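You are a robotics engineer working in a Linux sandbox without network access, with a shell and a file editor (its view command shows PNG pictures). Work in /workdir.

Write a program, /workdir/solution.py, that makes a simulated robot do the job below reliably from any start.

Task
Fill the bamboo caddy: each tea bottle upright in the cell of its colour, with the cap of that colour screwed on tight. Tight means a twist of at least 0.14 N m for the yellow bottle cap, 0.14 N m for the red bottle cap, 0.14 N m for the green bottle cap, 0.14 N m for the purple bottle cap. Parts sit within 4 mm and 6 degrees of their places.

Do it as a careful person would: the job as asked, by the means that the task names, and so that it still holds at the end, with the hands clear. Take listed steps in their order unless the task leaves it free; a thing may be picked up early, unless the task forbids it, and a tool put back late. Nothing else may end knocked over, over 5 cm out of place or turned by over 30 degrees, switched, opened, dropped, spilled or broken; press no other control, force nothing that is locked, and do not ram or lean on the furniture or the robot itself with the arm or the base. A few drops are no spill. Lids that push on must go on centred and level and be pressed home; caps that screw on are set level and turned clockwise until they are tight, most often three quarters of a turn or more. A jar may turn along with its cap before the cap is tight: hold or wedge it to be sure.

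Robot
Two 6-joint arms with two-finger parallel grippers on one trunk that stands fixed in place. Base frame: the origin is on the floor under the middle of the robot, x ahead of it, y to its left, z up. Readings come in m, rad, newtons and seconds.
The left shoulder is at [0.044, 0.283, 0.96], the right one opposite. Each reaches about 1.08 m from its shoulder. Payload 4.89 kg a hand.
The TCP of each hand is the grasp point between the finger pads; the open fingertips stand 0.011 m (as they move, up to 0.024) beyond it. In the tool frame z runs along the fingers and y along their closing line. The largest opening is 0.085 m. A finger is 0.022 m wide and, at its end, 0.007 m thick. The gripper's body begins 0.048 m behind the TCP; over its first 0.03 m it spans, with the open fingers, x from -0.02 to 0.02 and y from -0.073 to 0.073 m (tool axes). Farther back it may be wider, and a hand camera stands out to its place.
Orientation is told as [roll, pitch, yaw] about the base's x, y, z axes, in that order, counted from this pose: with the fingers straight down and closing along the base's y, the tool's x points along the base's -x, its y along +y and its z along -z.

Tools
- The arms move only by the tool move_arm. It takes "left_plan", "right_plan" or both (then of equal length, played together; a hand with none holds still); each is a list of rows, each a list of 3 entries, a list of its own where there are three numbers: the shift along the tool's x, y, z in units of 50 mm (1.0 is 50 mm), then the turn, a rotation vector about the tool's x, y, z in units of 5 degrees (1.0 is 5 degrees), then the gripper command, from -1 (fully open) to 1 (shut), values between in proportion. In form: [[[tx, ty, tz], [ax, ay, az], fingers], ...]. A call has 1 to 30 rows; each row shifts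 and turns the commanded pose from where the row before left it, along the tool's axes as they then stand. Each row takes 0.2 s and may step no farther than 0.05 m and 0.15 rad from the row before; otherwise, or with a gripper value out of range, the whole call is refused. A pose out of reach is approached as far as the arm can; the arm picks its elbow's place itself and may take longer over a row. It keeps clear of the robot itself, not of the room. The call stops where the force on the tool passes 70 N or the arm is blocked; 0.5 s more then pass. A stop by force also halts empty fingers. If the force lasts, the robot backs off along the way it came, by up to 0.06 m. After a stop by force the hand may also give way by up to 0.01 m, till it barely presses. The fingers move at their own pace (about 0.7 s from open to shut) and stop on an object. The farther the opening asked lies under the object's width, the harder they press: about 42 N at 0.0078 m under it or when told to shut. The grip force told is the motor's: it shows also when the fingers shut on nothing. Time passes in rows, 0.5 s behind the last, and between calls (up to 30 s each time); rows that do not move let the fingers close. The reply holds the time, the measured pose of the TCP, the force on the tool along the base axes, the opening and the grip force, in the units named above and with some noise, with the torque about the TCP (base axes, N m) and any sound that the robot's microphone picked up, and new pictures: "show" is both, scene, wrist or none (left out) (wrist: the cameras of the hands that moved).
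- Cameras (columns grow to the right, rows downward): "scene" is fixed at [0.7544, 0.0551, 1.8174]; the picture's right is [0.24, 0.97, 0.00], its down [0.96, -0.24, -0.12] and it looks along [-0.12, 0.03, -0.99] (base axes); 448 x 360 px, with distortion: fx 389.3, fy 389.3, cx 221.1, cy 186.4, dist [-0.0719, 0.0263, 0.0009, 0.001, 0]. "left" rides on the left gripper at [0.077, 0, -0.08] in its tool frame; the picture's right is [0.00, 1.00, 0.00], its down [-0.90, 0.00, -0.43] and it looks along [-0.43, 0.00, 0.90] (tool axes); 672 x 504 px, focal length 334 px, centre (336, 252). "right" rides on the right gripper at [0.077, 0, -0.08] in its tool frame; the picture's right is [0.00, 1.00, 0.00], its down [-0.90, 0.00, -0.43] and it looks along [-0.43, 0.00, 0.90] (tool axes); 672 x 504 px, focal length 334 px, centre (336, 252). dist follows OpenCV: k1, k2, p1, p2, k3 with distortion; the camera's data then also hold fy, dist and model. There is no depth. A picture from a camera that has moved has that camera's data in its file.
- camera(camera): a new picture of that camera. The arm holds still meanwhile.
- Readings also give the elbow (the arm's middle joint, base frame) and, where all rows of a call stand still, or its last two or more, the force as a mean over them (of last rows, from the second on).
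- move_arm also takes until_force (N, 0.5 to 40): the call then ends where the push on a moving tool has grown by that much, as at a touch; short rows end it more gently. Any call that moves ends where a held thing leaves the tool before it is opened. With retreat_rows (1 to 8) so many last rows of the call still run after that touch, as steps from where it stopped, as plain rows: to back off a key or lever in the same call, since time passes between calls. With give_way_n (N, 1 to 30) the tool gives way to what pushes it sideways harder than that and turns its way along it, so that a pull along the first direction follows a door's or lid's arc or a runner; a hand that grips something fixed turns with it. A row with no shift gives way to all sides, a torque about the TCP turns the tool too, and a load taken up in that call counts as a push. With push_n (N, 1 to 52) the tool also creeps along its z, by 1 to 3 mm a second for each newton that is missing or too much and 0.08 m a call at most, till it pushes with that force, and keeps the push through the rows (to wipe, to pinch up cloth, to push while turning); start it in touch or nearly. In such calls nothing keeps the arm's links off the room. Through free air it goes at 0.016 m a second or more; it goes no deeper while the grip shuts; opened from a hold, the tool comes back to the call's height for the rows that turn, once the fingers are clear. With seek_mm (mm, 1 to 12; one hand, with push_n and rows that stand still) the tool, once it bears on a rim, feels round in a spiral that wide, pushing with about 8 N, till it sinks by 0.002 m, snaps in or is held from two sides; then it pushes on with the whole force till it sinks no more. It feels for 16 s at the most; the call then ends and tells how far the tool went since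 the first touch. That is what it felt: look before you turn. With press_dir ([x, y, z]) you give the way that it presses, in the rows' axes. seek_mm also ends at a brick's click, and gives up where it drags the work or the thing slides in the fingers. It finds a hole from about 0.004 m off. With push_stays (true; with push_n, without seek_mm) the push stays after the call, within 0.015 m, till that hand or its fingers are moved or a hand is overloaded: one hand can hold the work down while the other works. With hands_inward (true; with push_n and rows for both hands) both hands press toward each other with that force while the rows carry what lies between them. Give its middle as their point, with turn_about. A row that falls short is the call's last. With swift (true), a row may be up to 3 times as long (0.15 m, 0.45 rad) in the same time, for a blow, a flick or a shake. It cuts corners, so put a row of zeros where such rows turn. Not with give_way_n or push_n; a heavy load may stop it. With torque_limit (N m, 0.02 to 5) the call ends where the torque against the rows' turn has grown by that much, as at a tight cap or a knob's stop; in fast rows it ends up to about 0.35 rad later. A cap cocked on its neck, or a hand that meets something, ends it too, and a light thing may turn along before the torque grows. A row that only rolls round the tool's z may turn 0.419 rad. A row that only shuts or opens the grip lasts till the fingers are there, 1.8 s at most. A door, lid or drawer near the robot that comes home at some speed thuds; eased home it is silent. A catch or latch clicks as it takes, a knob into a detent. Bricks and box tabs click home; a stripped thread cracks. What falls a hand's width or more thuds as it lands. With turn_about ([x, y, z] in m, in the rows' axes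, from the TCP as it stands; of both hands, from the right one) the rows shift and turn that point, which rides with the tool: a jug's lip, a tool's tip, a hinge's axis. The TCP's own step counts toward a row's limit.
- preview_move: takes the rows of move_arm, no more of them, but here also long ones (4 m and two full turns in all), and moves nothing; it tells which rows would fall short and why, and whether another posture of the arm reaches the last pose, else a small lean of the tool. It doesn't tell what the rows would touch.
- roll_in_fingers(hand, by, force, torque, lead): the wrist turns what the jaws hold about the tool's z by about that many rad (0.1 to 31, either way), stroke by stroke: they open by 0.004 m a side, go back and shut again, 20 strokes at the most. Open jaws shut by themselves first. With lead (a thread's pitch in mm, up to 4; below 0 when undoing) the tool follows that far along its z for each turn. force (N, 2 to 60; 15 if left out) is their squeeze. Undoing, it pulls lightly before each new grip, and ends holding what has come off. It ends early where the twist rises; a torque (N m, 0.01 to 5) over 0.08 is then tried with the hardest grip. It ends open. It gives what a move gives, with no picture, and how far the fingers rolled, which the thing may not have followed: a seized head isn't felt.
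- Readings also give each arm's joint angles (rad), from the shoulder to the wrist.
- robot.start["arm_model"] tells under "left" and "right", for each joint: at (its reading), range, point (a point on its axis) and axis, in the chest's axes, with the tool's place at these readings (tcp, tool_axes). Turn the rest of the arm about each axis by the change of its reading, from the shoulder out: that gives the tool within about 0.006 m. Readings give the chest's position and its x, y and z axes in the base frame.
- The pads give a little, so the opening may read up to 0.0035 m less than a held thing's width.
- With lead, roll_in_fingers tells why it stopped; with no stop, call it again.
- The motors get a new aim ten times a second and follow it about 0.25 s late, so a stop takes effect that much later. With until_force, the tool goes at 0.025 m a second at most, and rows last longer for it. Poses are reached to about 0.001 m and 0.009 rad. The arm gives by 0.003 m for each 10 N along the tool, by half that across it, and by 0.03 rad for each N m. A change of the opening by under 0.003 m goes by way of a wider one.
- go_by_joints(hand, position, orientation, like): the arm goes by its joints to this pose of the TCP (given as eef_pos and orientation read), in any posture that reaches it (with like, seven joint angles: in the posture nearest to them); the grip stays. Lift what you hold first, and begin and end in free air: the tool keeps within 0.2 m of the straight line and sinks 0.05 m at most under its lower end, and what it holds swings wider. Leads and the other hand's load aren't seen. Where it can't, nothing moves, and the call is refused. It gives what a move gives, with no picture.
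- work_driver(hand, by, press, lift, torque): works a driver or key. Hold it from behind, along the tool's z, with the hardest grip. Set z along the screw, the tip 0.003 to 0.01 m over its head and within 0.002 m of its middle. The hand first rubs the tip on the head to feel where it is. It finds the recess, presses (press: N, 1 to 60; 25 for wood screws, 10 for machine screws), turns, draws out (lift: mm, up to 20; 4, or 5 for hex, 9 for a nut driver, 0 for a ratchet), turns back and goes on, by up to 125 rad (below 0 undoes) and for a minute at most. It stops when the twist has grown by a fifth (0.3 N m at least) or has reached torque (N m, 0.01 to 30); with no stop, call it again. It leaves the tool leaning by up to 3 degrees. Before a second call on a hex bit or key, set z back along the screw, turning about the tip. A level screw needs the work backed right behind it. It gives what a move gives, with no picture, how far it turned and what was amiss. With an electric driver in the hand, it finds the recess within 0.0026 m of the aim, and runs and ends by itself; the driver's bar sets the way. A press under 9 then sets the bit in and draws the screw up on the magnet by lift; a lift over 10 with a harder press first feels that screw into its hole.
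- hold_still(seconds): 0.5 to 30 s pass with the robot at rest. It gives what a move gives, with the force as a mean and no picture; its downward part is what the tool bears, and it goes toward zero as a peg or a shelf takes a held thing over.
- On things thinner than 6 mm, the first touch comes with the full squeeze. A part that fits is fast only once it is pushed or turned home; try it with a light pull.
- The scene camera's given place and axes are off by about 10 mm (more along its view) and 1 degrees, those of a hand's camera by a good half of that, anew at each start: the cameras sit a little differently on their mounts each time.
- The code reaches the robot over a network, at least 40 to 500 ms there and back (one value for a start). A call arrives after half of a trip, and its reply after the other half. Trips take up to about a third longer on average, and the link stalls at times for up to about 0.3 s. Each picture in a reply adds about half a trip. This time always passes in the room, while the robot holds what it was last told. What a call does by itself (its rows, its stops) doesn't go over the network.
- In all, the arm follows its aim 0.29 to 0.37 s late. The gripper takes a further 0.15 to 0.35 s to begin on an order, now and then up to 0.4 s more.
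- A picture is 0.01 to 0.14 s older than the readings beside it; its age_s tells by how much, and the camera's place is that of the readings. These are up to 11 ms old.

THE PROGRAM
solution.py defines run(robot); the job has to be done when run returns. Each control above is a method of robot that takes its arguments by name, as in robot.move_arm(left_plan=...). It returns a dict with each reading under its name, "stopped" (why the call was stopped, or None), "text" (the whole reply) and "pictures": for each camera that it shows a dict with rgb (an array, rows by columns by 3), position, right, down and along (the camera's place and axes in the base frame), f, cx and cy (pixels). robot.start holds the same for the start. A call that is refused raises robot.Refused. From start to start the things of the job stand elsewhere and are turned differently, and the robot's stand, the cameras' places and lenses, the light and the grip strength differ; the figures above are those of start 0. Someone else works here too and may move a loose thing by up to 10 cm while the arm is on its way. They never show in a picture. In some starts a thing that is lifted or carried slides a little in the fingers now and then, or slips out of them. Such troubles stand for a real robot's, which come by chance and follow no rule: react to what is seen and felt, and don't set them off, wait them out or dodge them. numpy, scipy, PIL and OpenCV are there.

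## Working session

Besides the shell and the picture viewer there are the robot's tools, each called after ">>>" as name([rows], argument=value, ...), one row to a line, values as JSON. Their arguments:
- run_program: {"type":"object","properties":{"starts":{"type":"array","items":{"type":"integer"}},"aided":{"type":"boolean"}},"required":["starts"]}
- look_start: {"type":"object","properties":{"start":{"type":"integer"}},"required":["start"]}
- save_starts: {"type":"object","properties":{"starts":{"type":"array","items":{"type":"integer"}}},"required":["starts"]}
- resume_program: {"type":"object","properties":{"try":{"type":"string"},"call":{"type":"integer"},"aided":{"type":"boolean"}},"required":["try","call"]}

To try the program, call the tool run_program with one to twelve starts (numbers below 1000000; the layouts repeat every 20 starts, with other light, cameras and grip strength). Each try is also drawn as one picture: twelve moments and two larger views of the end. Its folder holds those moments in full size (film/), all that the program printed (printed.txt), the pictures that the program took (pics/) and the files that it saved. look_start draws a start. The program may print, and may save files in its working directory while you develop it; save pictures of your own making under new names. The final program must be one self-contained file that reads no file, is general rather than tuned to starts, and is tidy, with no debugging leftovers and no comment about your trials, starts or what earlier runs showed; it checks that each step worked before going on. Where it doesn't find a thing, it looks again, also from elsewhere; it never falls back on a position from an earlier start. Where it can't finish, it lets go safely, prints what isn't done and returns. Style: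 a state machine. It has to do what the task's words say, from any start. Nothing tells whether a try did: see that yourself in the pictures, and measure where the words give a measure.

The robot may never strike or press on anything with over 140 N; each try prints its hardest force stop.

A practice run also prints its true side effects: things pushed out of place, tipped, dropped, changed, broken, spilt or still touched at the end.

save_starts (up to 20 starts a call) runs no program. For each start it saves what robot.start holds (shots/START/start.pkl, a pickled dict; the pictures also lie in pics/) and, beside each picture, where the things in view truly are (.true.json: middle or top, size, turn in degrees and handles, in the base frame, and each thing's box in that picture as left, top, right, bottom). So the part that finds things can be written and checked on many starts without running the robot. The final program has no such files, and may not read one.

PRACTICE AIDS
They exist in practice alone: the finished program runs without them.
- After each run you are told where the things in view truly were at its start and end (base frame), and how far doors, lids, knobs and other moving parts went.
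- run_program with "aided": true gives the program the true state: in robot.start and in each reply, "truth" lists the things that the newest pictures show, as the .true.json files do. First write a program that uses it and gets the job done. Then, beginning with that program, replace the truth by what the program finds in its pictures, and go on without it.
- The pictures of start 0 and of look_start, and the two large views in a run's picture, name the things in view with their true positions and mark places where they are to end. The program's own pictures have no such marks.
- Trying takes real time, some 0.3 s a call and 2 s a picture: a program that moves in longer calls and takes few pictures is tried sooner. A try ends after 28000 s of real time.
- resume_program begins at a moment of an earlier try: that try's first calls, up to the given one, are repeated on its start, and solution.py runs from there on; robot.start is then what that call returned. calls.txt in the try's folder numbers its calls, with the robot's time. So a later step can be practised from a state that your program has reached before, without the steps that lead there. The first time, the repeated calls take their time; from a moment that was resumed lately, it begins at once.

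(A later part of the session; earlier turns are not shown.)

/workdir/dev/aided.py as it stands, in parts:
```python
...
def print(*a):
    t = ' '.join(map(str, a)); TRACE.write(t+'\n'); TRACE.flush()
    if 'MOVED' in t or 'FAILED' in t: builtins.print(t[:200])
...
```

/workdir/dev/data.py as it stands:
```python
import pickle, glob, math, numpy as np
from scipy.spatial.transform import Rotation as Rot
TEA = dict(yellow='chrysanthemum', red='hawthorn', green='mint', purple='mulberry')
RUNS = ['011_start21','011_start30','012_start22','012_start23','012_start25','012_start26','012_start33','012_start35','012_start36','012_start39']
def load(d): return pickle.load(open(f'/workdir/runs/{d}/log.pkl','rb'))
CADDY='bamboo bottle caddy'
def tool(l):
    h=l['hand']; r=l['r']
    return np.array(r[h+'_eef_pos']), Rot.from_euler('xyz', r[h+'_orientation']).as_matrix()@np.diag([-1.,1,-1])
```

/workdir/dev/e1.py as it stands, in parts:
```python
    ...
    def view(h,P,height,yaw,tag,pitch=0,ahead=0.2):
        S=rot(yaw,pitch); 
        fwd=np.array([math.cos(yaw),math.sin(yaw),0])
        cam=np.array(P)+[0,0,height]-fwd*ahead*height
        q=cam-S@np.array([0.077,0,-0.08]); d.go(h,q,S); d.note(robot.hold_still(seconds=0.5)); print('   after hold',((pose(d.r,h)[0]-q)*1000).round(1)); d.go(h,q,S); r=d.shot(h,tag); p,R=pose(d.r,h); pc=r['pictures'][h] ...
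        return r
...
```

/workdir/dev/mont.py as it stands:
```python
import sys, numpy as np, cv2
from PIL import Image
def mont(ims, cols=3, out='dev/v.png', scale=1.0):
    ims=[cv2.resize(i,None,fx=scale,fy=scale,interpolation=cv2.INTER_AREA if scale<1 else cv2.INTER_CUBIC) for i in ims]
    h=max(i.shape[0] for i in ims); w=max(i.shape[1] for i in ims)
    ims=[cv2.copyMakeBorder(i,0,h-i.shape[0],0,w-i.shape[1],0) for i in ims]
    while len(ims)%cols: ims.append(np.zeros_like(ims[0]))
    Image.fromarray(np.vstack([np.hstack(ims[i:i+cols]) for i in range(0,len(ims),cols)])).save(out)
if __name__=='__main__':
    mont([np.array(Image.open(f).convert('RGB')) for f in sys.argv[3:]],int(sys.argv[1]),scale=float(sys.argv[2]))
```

```bash
cd /workdir && cat > dev/vis.py <<'EOF'
import math
import cv2
import numpy as np
from scipy.ndimage import map_coordinates
from scipy.optimize import least_squares
from scipy.spatial.transform import Rotation as Rot

COLOURS = ('yellow', 'red', 'green', 'purple')
TABLE = 0.8
TINT = dict(yellow=(0.45, 0.36, -0.81), red=(0.82, -0.44, -0.38), green=(-0.35, 0.81, -0.46), purple=(0.3, -0.8, 0.5), wood=(0.65, 0.1, -0.75))
STRIP_TINT = dict(yellow=(0.3, 0.45, -0.85), red=(0.45, -0.88, 0), green=(-0.85, 0.5, 0.15), purple=(-0.2, -0.6, 0.77))

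def turn(v):
    return cv2.Rodrigues(np.asarray(v, float))[0]

class View:
    def __init__(self, picture, mount, position=None, axes=None):
        rgb = picture['rgb'].astype(np.float32)
        top, low = rgb.max(2), rgb.min(2)
        for limit in (0.3, 0.15):
            grey = (top > 50) & (top < 235) & (rgb.max(2) - rgb.min(2) < limit * rgb.max(2))
            if grey.sum() > 2000:
                rgb = rgb / np.median(rgb[grey] / rgb[grey].mean(1, keepdims=True), axis=0)
        self.rgb = rgb
        self.given_position = np.array(picture['position'] if position is None else position, float)
        self.given_axes = np.array([picture['right'], picture['down'], picture['along']], float).T if axes is None else axes
        self.focal = np.array([picture['f'], picture.get('fy', picture['f'])])
        self.centre = np.array([picture['cx'], picture['cy']])
        self.dist = picture.get('dist')
        self.place(mount)

    def place(self, mount):
        self.position = self.given_position + self.given_axes @ mount[:3]
        self.axes = self.given_axes @ turn(mount[3:])

    def project(self, points):
        c = (points - self.position) @ self.axes
        xy = c[..., :2] / np.maximum(c[..., 2:], 0.01)
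        if self.dist is not None:
            r2 = np.minimum((xy ** 2).sum(-1, keepdims=True), 2)
            xy = xy * (1 + self.dist[0] * r2 + self.dist[1] * r2 ** 2)
        return xy * self.focal + self.centre + PIX

PIX = 0.0
def sample(image, uv):
    shape = uv.shape[:-1]
    m = uv.reshape(1, -1, 2).astype(np.float32)
    n = m.shape[1]; pad = (-n) % 1000
    m = np.concatenate([m, np.zeros((1, pad, 2), np.float32)], 1).reshape(-1, 1000, 2)
    out = cv2.remap(image, m, None, cv2.INTER_LINEAR, borderMode=cv2.BORDER_CONSTANT, borderValue=(np.nan,) * 4)
    return out.reshape(n + pad, -1)[:n].reshape(shape + image.shape[2:])

def outline(view, pose, corners, spacing=4.0):
    """Points along the silhouette of a convex part: in the thing's frame, with outward normals in the picture."""
    uv = view.project(corners @ pose[0].T + pose[1])
    hull = cv2.convexHull(uv.astype(np.float32), returnPoints=False)[:, 0]
    a, b = hull, np.roll(hull, -1)
    side = uv[b] - uv[a]
    length = np.linalg.norm(side, axis=1) + 1e-9
    ends = np.r_[0, np.cumsum(length)]
    n = int(np.clip(ends[-1] / spacing, 12, 300))
    s = (np.arange(n) + 0.5) * ends[-1] / n
    k = np.searchsorted(ends, s) - 1
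    t = ((s - ends[k]) / length[k])[:, None]
    normal = np.c_[side[k, 1], -side[k, 0]] / length[k, None]
    return corners[a[k]] * (1 - t) + corners[b[k]] * t, normal, uv[hull]

def box(x, y, z):
    return np.array([[a, b, c] for a in x for b in y for c in z], float)

G = dict(L=0.14, W=0.034, H=0.052, sx=0.022, s0=-0.03275, s1=-0.02825, cell=0.025, cz=0.050)
def caddy_edges(view, pose):
    X, N, T, K = [], [], [], []
    def add(x, n, t, k, keep=None):
        if keep is not None: x, n = x[keep], n[keep]
        X.append(x); N.append(n); T.append(np.tile(t, (len(x), 1))); K.extend([k] * len(x))
    x, n, _ = outline(view, pose, box((-G['L'], G['L']), (-G['W'], G['W']), (0, G['H'])), 6)
    add(x, n, TINT['wood'], 'top', x[:, 2] > G['H'] - 1e-6)
    eye = (view.position - pose[1]) @ pose[0]
    for i, c in enumerate(COLOURS):
        m = 0.068 * (i - 1.5)
        x, n, _ = outline(view, pose, box((m - G['sx'], m + G['sx']), (G['s0'], G['s1']), (G['H'],)), 3)
        add(x, n, STRIP_TINT[c], 'strip' + c)
        x, n, _ = outline(view, pose, box((m - G['cell'], m + G['cell']), (-G['cell'], G['cell']), (G['cz'],)), 5)
        d = x - [m, 0, G['cz']]
        out = np.where(np.abs(d) > G['cell'] - 1e-6, np.sign(d), 0)
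        add(x, n, (-0.5, -0.4, -0.2), 'cell', ((eye - x) * out).sum(1) > 0.005)
    return np.vstack(X), np.vstack(N), np.vstack(T), np.array(K)

def find_edges(view, uv, normal, tint, reach):
    steps = np.arange(-reach - 2, reach + 2.01, 0.5)
    along = np.c_[-normal[:, 1], normal[:, 0]]
    grid = uv[:, None, None] + steps[None, :, None, None] * normal[:, None, None] + np.array([-1, 0, 1])[None, None, :, None] * along[:, None, None]
    profile = (sample(view.rgb, grid).mean(2) * tint[:, None]).sum(-1)
    drop = profile[:, :-4] - profile[:, 4:]
    ok = ~np.isnan(drop).any(1)
    drop = np.nan_to_num(drop)
    at = steps[2:-2]
    k = np.clip(np.argmax(drop * (1 - 0.4 * (at / (reach + 1)) ** 2), 1), 2, len(at) - 3)
    window = k[:, None] + np.arange(-2, 3)
    d = np.take_along_axis(drop, window, 1)
    strength = d.max(1)
    w = np.maximum(d - 0.5 * strength[:, None], 0) + 1e-9
    return (w * at[window]).sum(1) / w.sum(1), np.where(ok, strength, np.nan)
EOF
cat > dev/t1.py <<'EOF'
import sys; sys.path.insert(0,'dev')
from data import *
import vis
from vis import *
np.set_printoptions(precision=2,suppress=True,linewidth=200)
A0=np.array([[0,1,0],[-0.9025,0,-0.4307],[-0.4307,0,0.9025]]).T
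def mkview(l,mount,mode):
    p,R=tool(l)
    if mode==0: return View(l['pic'],mount)
    if mode==1: return View(l['pic'],mount,p+R@[0.077,0,-0.08])
    return View(l['pic'],mount,p+R@[0.077,0,-0.08],R@A0)
def cpose(q): return turn([0,0,q[2]]),np.array([q[0],q[1],0.8+q[3]])
def calib(views,q0,zs=0.0003):
    x=np.r_[q0,0,np.zeros(6)]; sig=np.array([1,1,1,zs,.006,.006,.006,.012,.012,.012]); x0=x.copy()
    for reach in (14,14,8,5,3,2,2):
        E=[]
        for v in views:
            v.place(x[4:]); pose=cpose(x); X,N,T,K=caddy_edges(v,pose); uv=v.project(X@pose[0].T+pose[1]); o,s=find_edges(v,uv,N,T,reach)
            k=s>5; E.append((v,X[k],N[k],(uv+o[:,None]*N)[k],K[k]))
        def res(x):
            pose=cpose(x); out=[]
            for v,X,N,Q,K in E:
                v.place(x[4:]); out.append(((v.project(X@pose[0].T+pose[1])-Q)*N).sum(1))
            return np.concatenate(out)
        sc=reach/4
        def f(x):
            r=res(x); return np.r_[np.sign(r)*sc*np.sqrt(np.log1p((r/sc)**2)),(x-x0)/sig*2]
        x=least_squares(f,x,x_scale=0.001,max_nfev=15).x
    return x,res(x),E
if __name__=='__main__':
  for d in RUNS:
    L=load(d); t=L[1]['all'][CADDY]; q0=np.array([*t['centre'][:2],math.radians(t['yaw'])])
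    for ls in (L[1:5],L[5:9]):
        s=''
        for mode in (0,1,2):
            x,r,E=calib([mkview(l,np.zeros(6),mode) for l in ls],q0)
            s+=f" | {(x[:2]-q0[:2])*1000} {math.degrees(x[2]-q0[2]):.1f} z{x[3]*1000:.1f} med {np.median(abs(r)):.2f}"
        print(d[4:],ls[0]['hand'][0],s,x[4:7]*1000,np.degrees(x[7:]))
EOF
time python dev/t1.py
```

```text
start21 r  | [-0.14 -0.75] 0.7 z0.1 med 0.39 | [ 0.69 -0.45] 0.6 z0.1 med 0.34 | [ 0.28 -0.66] 0.7 z0.0 med 0.33 [-5.65 -5.37 -8.2 ] [ 0.02 -0.17 -0.23]
start21 l  | [1.41 0.52] 0.3 z-0.0 med 0.32 | [ 0.99 -0.74] 0.2 z0.0 med 0.35 | [ 0.13 -0.61] 0.0 z0.0 med 0.34 [-3.08  0.46  1.57] [-0.18 -0.05  0.12]
start30 r  | [ 1.51 -0.39] 0.2 z0.1 med 0.39 | [ 0.14 -0.18] 0.2 z0.0 med 0.34 | [-0.33 -0.03] 0.2 z0.0 med 0.34 [7.8  5.29 0.74] [-0.31  0.14 -0.43]
start30 l  | [-1.08 -1.01] 0.1 z0.0 med 0.31 | [ 0.05 -0.01] -0.1 z0.0 med 0.31 | [-0.2   0.02] -0.1 z-0.0 med 0.31 [-2.9  -6.37 -9.94] [-0.51 -0.07  0.5 ]
start22 r  | [ 1.59 -1.15] -0.1 z0.1 med 0.30 | [-0.21 -0.24] -0.1 z0.0 med 0.30 | [-0.44 -0.02] 0.1 z0.0 med 0.30 [ 0.08 -2.03 -0.92] [-0.47 -0.08 -0.51]
start22 l  | [-2.04 -0.09] -0.7 z-0.0 med 0.32 | [-0.38  0.04] -0.7 z-0.0 med 0.30 | [-0.39  0.02] -0.5 z0.0 med 0.31 [ 1.31 -2.27 -7.35] [-0.59 -0.03 -0.1 ]
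start23 r  | [ 0.68 -1.43] 0.2 z0.1 med 0.36 | [-0.39 -0.46] 0.2 z0.1 med 0.34 | [-0.32  0.08] 0.2 z0.1 med 0.34 [ 1.   -4.66 14.1 ] [-0.13 -0.2  -0.55]
start23 l  | [-1.64 -0.1 ] 0.5 z0.0 med 0.32 | [-0.3  -0.53] 0.5 z0.0 med 0.32 | [-0.3   0.06] 0.5 z0.1 med 0.33 [4.38 1.46 9.47] [-0.29 -0.02  0.19]
start25 r  | [0.7  2.14] -0.3 z0.0 med 0.30 | [0.87 0.91] -0.4 z0.0 med 0.29 | [0.2  0.68] -0.2 z0.1 med 0.31 [ 2.   -4.22 -3.22] [-0.33  0.24 -0.14]
start25 l  | [1.95 0.17] -0.3 z0.1 med 0.32 | [0.77 0.87] -0.1 z0.1 med 0.33 | [0.03 0.47] 0.1 z0.0 med 0.34 [2.04 0.13 5.17] [0.24 0.11 0.42]
start26 r  | [ 0.85 -1.09] -0.4 z0.1 med 0.37 | [ 0.12 -0.06] -0.3 z0.1 med 0.37 | [ 0.1  -0.19] -0.2 z0.1 med 0.37 [-4.18  7.84  8.19] [ 0.15  0.36 -0.39]
start26 l  | [-1.39  0.77] -1.3 z0.1 med 0.33 | [-0.36  0.13] -1.5 z0.0 med 0.34 | [-0.38 -0.13] -1.6 z0.1 med 0.41 [4.35 5.53 3.14] [-0.6  -0.18  0.03]
start33 r  | [0.27 2.23] 0.3 z0.1 med 0.36 | [-0.22  0.38] 0.4 z0.0 med 0.33 | [-0.57  0.29] 0.3 z0.1 med 0.35 [ 0.96 -3.02 -5.13] [-0.01  0.1  -0.19]
start33 l  | [ 0.85 -1.09] -0.9 z0.0 med 0.38 | [-0.35  0.37] -0.9 z-0.0 med 0.42 | [-0.54  0.34] -1.0 z-0.0 med 0.39 [-6.16 -3.12  1.69] [-0.27  0.1   0.18]
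start35 r  | [ 0.98 -0.99] 0.4 z0.1 med 0.23 | [-0.97 -0.27] 0.3 z0.0 med 0.23 | [-0.36 -0.32] 0.5 z0.0 med 0.21 [ 7.13  0.91 -7.46] [0.75 0.83 0.06]
start35 l  | [-2.36 -0.62] 0.0 z0.0 med 0.26 | [-0.69 -0.14] -0.2 z0.0 med 0.28 | [-0.32 -0.21] -0.2 z-0.0 med 0.30 [-4.7   0.68  8.51] [0.27 0.33 0.03]
start36 r  | [0.76 0.87] 0.5 z0.1 med 0.30 | [ 0.13 -0.48] 0.4 z-0.0 med 0.30 | [ 0.33 -0.48] 0.7 z0.1 med 0.29 [-4.93  0.57 -5.08] [-0.04  0.16 -0.09]
start36 l  | [ 1.24 -1.52] 0.1 z0.1 med 0.34 | [ 0.28 -0.41] -0.1 z0.0 med 0.34 | [ 0.48 -0.48] 0.0 z0.1 med 0.35 [ 6.93  5.06 -0.97] [-0.37  0.13 -0.03]
start39 r  | [0.8  1.39] -0.2 z0.1 med 0.33 | [0.02 0.18] -0.0 z0.0 med 0.32 | [0.08 0.7 ] 0.1 z0.0 med 0.33 [ 5.06 -2.66 -1.03] [ 0.79  0.28 -0.3 ]
start39 l  | [ 0.45 -1.06] -0.5 z0.0 med 0.37 | [0.2  0.19] -0.8 z0.0 med 0.37 | [0.47 0.51] -0.8 z0.0 med 0.37 [-3.26 -2.33 -5.59] [-0.33  0.06  0.68]
real	1m6.063s
user	1m29.873s
sys	0m0.748s
```

```bash
cd /workdir && cat > dev/t2.py <<'EOF'
from t1 import *
import collections
def run(tag):
  acc=collections.defaultdict(list); M={}; ye=[];meds=[]
  for d in RUNS:
    L=load(d); t=L[1]['all'][CADDY]; q0=np.array([*t['centre'][:2],math.radians(t['yaw'])])
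    for ls in (L[1:5],L[5:9]):
        x,r,E=calib([mkview(l,np.zeros(6),2) for l in ls],q0); M[d,ls[0]['hand']]=x; pose=cpose(x); ye.append(math.degrees(x[2]-q0[2])); meds.append(np.median(abs(r)))
        pv=[]
        for v,X,N,Q,K in E:
            v.place(x[4:]); P=X@pose[0].T+pose[1]; uv=v.project(P); rr=((Q-uv)*N).sum(1); pv.append(np.median(abs(rr)))
            gx=((v.project(P+0.001*pose[0][:,0])-uv)*N).sum(1); gy=((v.project(P+0.001*pose[0][:,1])-uv)*N).sum(1)
            for i in range(len(X)):
                if abs(rr[i])>2: continue
                if abs(gx[i])>abs(gy[i]): acc[K[i],'x+' if gx[i]>0 else 'x-'].append(rr[i]/abs(gx[i]))
                else: acc[K[i],'y+' if gy[i]>0 else 'y-'].append(rr[i]/abs(gy[i]))
        if tag: print(d,ls[0]['hand'],np.array(pv),round(ye[-1],2))
  print({f'{k[0]}{k[1]}':(round(float(np.median(v)),2),len(v)) for k,v in sorted(acc.items())}); print('yaw sd',np.std(ye),'diff',np.std(np.array(ye[::2])-ye[1::2]),'med',np.mean(meds))
  return M
if __name__=='__main__':
    M=run(1); pickle.dump(M,open('dev/mounts.pkl','wb'))
EOF
time python dev/t2.py
```

```text
011_start21 right [0.25 0.33 0.31 0.37] 0.68
011_start21 left [0.28 0.4  0.36 0.38] 0.01
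011_start30 right [0.28 0.39 0.33 0.4 ] 0.17
011_start30 left [0.3  0.27 0.31 0.34] -0.12
012_start22 right [0.29 0.29 0.28 0.36] 0.1
012_start22 left [0.34 0.25 0.29 0.35] -0.55
012_start23 right [0.31 0.33 0.39 0.34] 0.22
012_start23 left [0.31 0.33 0.39 0.36] 0.52
012_start25 right [0.3  0.36 0.35 0.26] -0.21
012_start25 left [0.29 0.32 0.26 0.4 ] 0.11
012_start26 right [0.35 0.47 0.28 0.38] -0.23
012_start26 left [0.45 0.28 0.39 0.42] -1.56
012_start33 right [0.36 0.38 0.41 0.31] 0.33
012_start33 left [0.42 0.42 0.33 0.38] -1.0
012_start35 right [0.24 0.21 0.12 0.3 ] 0.48
012_start35 left [0.29 0.3  0.32 0.32] -0.19
012_start36 right [0.24 0.3  0.29 0.32] 0.74
012_start36 left [0.27 0.41 0.44 0.31] 0.01
012_start39 right [0.32 0.32 0.32 0.34] 0.13
012_start39 left [0.36 0.43 0.26 0.38] -0.84
{'cellx+': (-0.23, 1545), 'cellx-': (-0.28, 1619), 'celly+': (-0.12, 352), 'celly-': (0.24, 3399), 'stripgreenx+': (0.21, 166), 'stripgreenx-': (-0.24, 177), 'stripgreeny+': (0.03, 1568), 'stripgreeny-': (-0.24, 1578), 'strippurplex+': (0.67, 113), 'strippurplex-': (-0.49, 168), 'strippurpley+': (0.11, 1279), 'strippurpley-': (-0.1, 1276), 'stripredx+': (-0.15, 171), 'stripredx-': (0.18, 173), 'stripredy+': (0.18, 1566), 'stripredy-': (-0.17, 1599), 'stripyellowx+': (-0.37, 171), 'stripyellowx-': (0.74, 118), 'stripyellowy+': (0.34, 1291), 'stripyellowy-': (0.01, 1296), 'topx+': (0.03, 866), 'topx-': (0.05, 874), 'topy+': (-0.51, 4083), 'topy-': (-0.07, 573)}
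yaw sd 0.5588828144036662 diff 0.5448588560922568 med 0.3311372045176039
real	0m16.692s
user	0m22.648s
sys	0m0.330s
```

```bash
cd /workdir && cat > dev/t3.py <<'EOF'
from t1 import *
# joint refinement of the caddy's dimensions
names=['L','W','pitch','sx','s0','s1','cell','cz','pix','H']
def basis(X,K):
    B=np.zeros((len(X),len(names),3)); e=1e-6
    top=K=='top'; st=np.char.startswith(K,'strip'); ce=K=='cell'
    idx=np.round(X[:,0]/G['pitch']+1.5)-1.5; dx=X[:,0]-idx*G['pitch']
    B[:,0,0]=top*X[:,0]/G['L']; B[:,1,1]=top*X[:,1]/G['W']; B[:,2,0]=(~top)*idx
    B[:,3,0]=st*dx/G['sx']; t=(X[:,1]-G['s0'])/(G['s1']-G['s0']); B[:,4,1]=st*(1-t); B[:,5,1]=st*t
    B[:,6,0]=ce*dx/G['cell']; B[:,6,1]=ce*X[:,1]/G['cell']; B[:,7,2]=ce
    return B
D=[(d,load(d)[1:9]) for d in RUNS]
for it in range(3):
    H=np.zeros((len(names),)*2); g=np.zeros(len(names)); ye=[]; meds=[];pe=[]
    for d,L in D:
        t=L[0]['all'][CADDY]; q0=np.array([*t['centre'][:2],math.radians(t['yaw'])])
        for ls in (L[:4],L[4:]):
            x,r,E=calib([mkview(l,np.zeros(6),2) for l in ls],q0); ye.append(math.degrees(x[2]-q0[2])); meds.append(np.median(abs(r))); pe.append(x[:2]-q0[:2])
            def res(p):
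                xx=x+p[:10]; pose=cpose(xx); out=[]
                for v,X,N,Q,K in E:
                    v.place(xx[4:]); XX=X+np.einsum('npk,p->nk',basis(X,K),p[10:]); out.append(((v.project(XX@pose[0].T+pose[1])+p[18]*1000-Q)*N).sum(1))
                return np.concatenate(out)
            n=10+len(names); r0=res(np.zeros(n)); J=np.stack([(res(np.eye(n)[i]*1e-5)-r0)/1e-5 for i in range(n)],1)
            w=1/(1+(r0/0.5)**2); A=J.T@(J*w[:,None]); b=J.T@(w*r0); A[:10,:10]+=np.diag(4/np.array([1,1,1,1e-4,.006,.006,.006,.012,.012,.012])**2)
            S=np.linalg.solve(A[:10,:10],np.c_[A[:10,10:],b[:10]]); H+=A[10:,10:]-A[10:,:10]@S[:,:-1]; g+=b[10:]-A[10:,:10]@S[:,-1]
    H+=np.eye(len(names))*1e4; H[8,8]+=1e14; s=-np.linalg.solve(H,g); print('yaw diff',np.std(np.array(ye[::2])-ye[1::2]),'med',np.mean(meds),'pos diff',np.std(np.array(pe[::2])-pe[1::2],0)*1000); print(np.array(ye))
    for k,v in zip(names[:8],s): G[k]+=v
    print({k:round(v*1000,2) for k,v in G.items()})
EOF
sed -i "s/m = 0.068 \* (i - 1.5)/m = G['pitch'] * (i - 1.5)/; s/G = dict(L=0.14,/G = dict(pitch=0.068, L=0.14,/" dev/vis.py; time python dev/t3.py
```

```text
yaw diff 0.5448588560922568 med 0.3311372045176039 pos diff [0.22 0.1 ]
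[ 0.68  0.01  0.17 -0.12  0.1  -0.55  0.22  0.52 -0.21  0.11 -0.23 -1.56  0.33 -1.    0.48 -0.19  0.74  0.01  0.13 -0.84]
{'pitch': np.float64(68.11), 'L': np.float64(139.75), 'W': np.float64(33.62), 'H': 52.0, 'sx': np.float64(21.99), 's0': np.float64(-32.44), 's1': np.float64(-27.92), 'cell': np.float64(25.13), 'cz': np.float64(50.49)}
yaw diff 0.5633230256112729 med 0.14422741764976157 pos diff [0.23 0.12]
[ 0.47 -0.13  0.13 -0.11 -0.01 -0.21  0.18  0.64 -0.13  0.32 -0.16 -1.45  0.14 -0.85  0.48 -0.22  0.65  0.09  0.14 -0.89]
{'pitch': np.float64(68.11), 'L': np.float64(139.62), 'W': np.float64(33.5), 'H': 52.0, 'sx': np.float64(21.99), 's0': np.float64(-32.37), 's1': np.float64(-27.87), 'cell': np.float64(25.13), 'cz': np.float64(50.5)}
yaw diff 0.5730325357973175 med 0.1312329804104113 pos diff [0.23 0.14]
[ 0.41 -0.13  0.1  -0.08 -0.06 -0.17  0.16  0.67 -0.18  0.37 -0.19 -1.39  0.08 -0.82  0.5  -0.24  0.59  0.12  0.12 -0.89]
{'pitch': np.float64(68.1), 'L': np.float64(139.55), 'W': np.float64(33.44), 'H': 52.0, 'sx': np.float64(21.98), 's0': np.float64(-32.36), 's1': np.float64(-27.85), 'cell': np.float64(25.13), 'cz': np.float64(50.48)}
real	0m46.488s
user	1m1.945s
sys	0m0.990s
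```

```bash
cd /workdir && sed -i "s/^G = dict(.*/G = dict(pitch=0.0681, L=0.1395, W=0.0334, H=0.052, sx=0.022, s0=-0.03235, s1=-0.02785, cell=0.0251, cz=0.0505)/" dev/vis.py && cat > dev/t4.py <<'EOF'
from t1 import *
for d in ['012_start26','012_start33','012_start39','012_start23']:
    L=load(d); t=L[1]['all'][CADDY]; q0=np.array([*t['centre'][:2],math.radians(t['yaw'])])
    for ls in (L[1:5],L[5:9]):
      for mode in (0,2):
        x,r,E=calib([mkview(l,np.zeros(6),mode) for l in ls],q0)
        def res(xx):
            pose=cpose(xx); out=[]
            for v,X,N,Q,K in E:
                v.place(xx[4:]); out.append(((v.project(X@pose[0].T+pose[1])-Q)*N).sum(1))
            return out
        r0=np.concatenate(res(x)); J=np.stack([(np.concatenate(res(x+np.eye(10)[i]*1e-5))-r0)/1e-5 for i in range(10)],1)
        C=np.linalg.inv(J.T@J/1.0**2+np.diag(1/np.array([1,1,1,3e-4,.006,.006,.006,.012,.012,.012])**2)); sd=np.sqrt(np.diag(C))
        print(d,mode,round(math.degrees(x[2]-q0[2]),2),[round(float(np.median(abs(a))),2) for a in res(x)],'sd',sd[[0,1,4,5,6]]*1000,np.degrees(sd[[2,7,8,9]]),[l['pic']['age_s'] for l in ls], np.degrees(x[7:]))
      print([np.round(tool(l)[0],2).tolist() for l in ls])
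EOF
python dev/t4.py
```

```text
012_start26 0 -0.43 [0.11, 0.17, 0.16, 0.1] sd [0.06 0.07 0.52 0.14 0.26] [0.32 0.04 0.19 0.26] [0.035, 0.022, 0.029, 0.016] [ 0.18  0.38 -0.32]
012_start26 2 -0.2 [0.1, 0.22, 0.14, 0.11] sd [0.06 0.07 0.52 0.14 0.26] [0.32 0.04 0.19 0.26] [0.035, 0.022, 0.029, 0.016] [ 0.24  0.44 -0.4 ]
[[0.76, 0.08, 1.08], [0.74, 0.03, 1.04], [0.74, 0.03, 1.07], [0.79, 0.05, 0.99]]
012_start26 0 -0.85 [0.11, 0.1, 0.24, 0.11] sd [0.07 0.06 0.5  0.15 0.29] [0.3  0.04 0.18 0.25] [0.027, 0.031, 0.038, 0.015] [-0.67  0.09 -0.66]
012_start26 2 -1.36 [0.17, 0.1, 0.24, 0.11] sd [0.07 0.06 0.5  0.15 0.29] [0.3  0.04 0.18 0.25] [0.027, 0.031, 0.038, 0.015] [-0.49 -0.1  -0.17]
[[0.76, 0.08, 1.08], [0.72, 0.1, 1.03], [0.76, 0.1, 1.07], [0.79, 0.1, 0.99]]
012_start33 0 0.11 [0.15, 0.11, 0.19, 0.09] sd [0.08 0.06 0.59 0.16 0.28] [0.33 0.04 0.2  0.27] [0.081, 0.093, 0.084, 0.076] [ 0.08 -0.02 -0.02]
012_start33 2 0.04 [0.15, 0.13, 0.16, 0.1] sd [0.08 0.06 0.59 0.16 0.28] [0.33 0.04 0.2  0.27] [0.081, 0.093, 0.084, 0.076] [ 0.09 -0.04  0.04]
[[0.79, -0.03, 1.08], [0.75, -0.06, 1.03], [0.78, -0.06, 1.07], [0.82, -0.05, 0.99]]
012_start33 0 -0.69 [0.13, 0.24, 0.12, 0.1] sd [0.07 0.06 0.55 0.15 0.27] [0.3  0.04 0.19 0.25] [0.082, 0.084, 0.076, 0.078] [-0.12  0.22 -0.07]
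012_start33 2 -0.8 [0.14, 0.2, 0.13, 0.09] sd [0.07 0.06 0.55 0.15 0.27] [0.3  0.04 0.19 0.25] [0.082, 0.084, 0.076, 0.078] [-0.16  0.18 -0.03]
[[0.8, -0.03, 1.08], [0.76, 0.01, 1.03], [0.78, 0.01, 1.07], [0.82, -0.01, 0.99]]
012_start39 0 -0.35 [0.14, 0.11, 0.11, 0.13] sd [0.08 0.07 0.62 0.15 0.28] [0.32 0.04 0.2  0.26] [0.042, 0.016, 0.044, 0.03] [0.86 0.2  0.11]
012_start39 2 0.1 [0.13, 0.11, 0.1, 0.13] sd [0.08 0.07 0.62 0.15 0.28] [0.32 0.04 0.2  0.26] [0.042, 0.016, 0.044, 0.03] [ 0.89  0.31 -0.26]
[[0.81, 0.08, 1.07], [0.79, 0.05, 1.03], [0.81, 0.05, 1.07], [0.84, 0.06, 0.99]]
012_start39 0 -0.43 [0.16, 0.16, 0.11, 0.11] sd [0.07 0.06 0.6  0.16 0.28] [0.31 0.05 0.19 0.26] [0.041, 0.027, 0.032, 0.019] [-0.7   0.16  0.28]
012_start39 2 -0.87 [0.2, 0.16, 0.16, 0.11] sd [0.07 0.06 0.59 0.16 0.28] [0.31 0.05 0.19 0.26] [0.041, 0.027, 0.032, 0.019] [-0.26  0.02  0.68]
[[0.83, 0.09, 1.07], [0.78, 0.12, 1.03], [0.81, 0.12, 1.07], [0.85, 0.11, 0.99]]
012_start23 0 0.07 [0.12, 0.12, 0.13, 0.13] sd [0.07 0.06 0.49 0.14 0.26] [0.3  0.04 0.18 0.25] [0.042, 0.025, 0.051, 0.027] [ 0.15 -0.15 -0.3 ]
012_start23 2 0.14 [0.1, 0.09, 0.12, 0.13] sd [0.07 0.06 0.49 0.13 0.26] [0.29 0.04 0.18 0.24] [0.042, 0.025, 0.051, 0.027] [-0.04 -0.2  -0.46]
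[[0.72, 0.03, 1.07], [0.68, -0.01, 1.03], [0.7, -0.01, 1.07], [0.75, 0.01, 0.99]]
012_start23 0 0.58 [0.1, 0.11, 0.15, 0.1] sd [0.07 0.06 0.51 0.14 0.28] [0.31 0.04 0.19 0.25] [0.023, 0.04, 0.019, 0.032] [-0.44  0.09  0.23]
012_start23 2 0.7 [0.11, 0.12, 0.13, 0.09] sd [0.07 0.06 0.51 0.14 0.28] [0.31 0.04 0.19 0.25] [0.023, 0.04, 0.019, 0.032] [-0.21  0.08  0.03]
[[0.72, 0.03, 1.08], [0.68, 0.06, 1.03], [0.71, 0.06, 1.07], [0.75, 0.05, 0.99]]
```

```bash
cd /workdir && python dev/t2.py >/dev/null && cat > dev/t5.py <<'EOF'
from t1 import *
from mont import *
M=pickle.load(open('dev/mounts.pkl','rb'))
def V(d,l): return mkview(l,M[d,l['hand']][4:],2)
if __name__=='__main__':
  ims=[]
  for d in ['012_start22','012_start36']:
    L=load(d)
    for l in [l for l in L if l['tag']=='lifted' and l['held'].endswith('bottle')][:4]:
        t=l['all'][l['held']]; v=V(d,l); p,R=tool(l); c=np.array(t['centre']); print(t, R.T@(c-p))
        a,b=np.meshgrid(np.arange(-160,160)*0.0002,np.arange(700,-50,-1)*0.0002)
        P=c+R[:,0]*0.024+a[...,None]*R[:,1]-(b[...,None]-0.064)*R[:,2]
        im=np.nan_to_num(sample(v.rgb,v.project(P))).clip(0,255).astype(np.uint8)
        for k in range(0,750,50): im[k,:10]=255
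        for k in range(10,320,50): im[-10:,k]=255
        ims.append(im)
  mont(ims,4,scale=1.0)
EOF
python dev/t5.py
```

```text
{'name': 'chrysanthemum tea bottle', 'centre': [0.814, 0.345, 1.016], 'size': [0.048, 0.048, 0.128], 'yaw': 119.0, 'tilt': 0, 'foot_top_z': [0.952, 1.08]} [ 0.   -0.    0.02]
{'name': 'mulberry tea bottle', 'centre': [0.798, 0.416, 1.016], 'size': [0.048, 0.048, 0.128], 'yaw': -80.0, 'tilt': 1, 'foot_top_z': [0.951, 1.08]} [ 0.   -0.    0.03]
{'name': 'mulberry tea bottle', 'centre': [0.72, 0.002, 1.015], 'size': [0.048, 0.048, 0.128], 'yaw': -89.0, 'tilt': 0, 'foot_top_z': [0.95, 1.079]} [-0.    0.    0.02]
{'name': 'mint tea bottle', 'centre': [0.715, 0.311, 1.012], 'size': [0.048, 0.048, 0.128], 'yaw': -72.0, 'tilt': 0, 'foot_top_z': [0.947, 1.076]} [-0.   -0.    0.03]
{'name': 'chrysanthemum tea bottle', 'centre': [0.719, 0.328, 1.015], 'size': [0.048, 0.048, 0.128], 'yaw': -86.0, 'tilt': 1, 'foot_top_z': [0.951, 1.08]} [-0.    0.    0.03]
{'name': 'mulberry tea bottle', 'centre': [0.733, 0.423, 1.012], 'size': [0.048, 0.048, 0.128], 'yaw': 171.0, 'tilt': 4, 'foot_top_z': [0.947, 1.078]} [ 0.   -0.    0.03]
{'name': 'mint tea bottle', 'centre': [0.604, 0.325, 1.013], 'size': [0.048, 0.048, 0.128], 'yaw': 132.0, 'tilt': 4, 'foot_top_z': [0.947, 1.079]} [-0.    0.    0.03]
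{'name': 'hawthorn tea bottle', 'centre': [0.603, 0.407, 1.012], 'size': [0.048, 0.048, 0.128], 'yaw': -102.0, 'tilt': 5, 'foot_top_z': [0.946, 1.078]} [-0.    0.    0.03]
```

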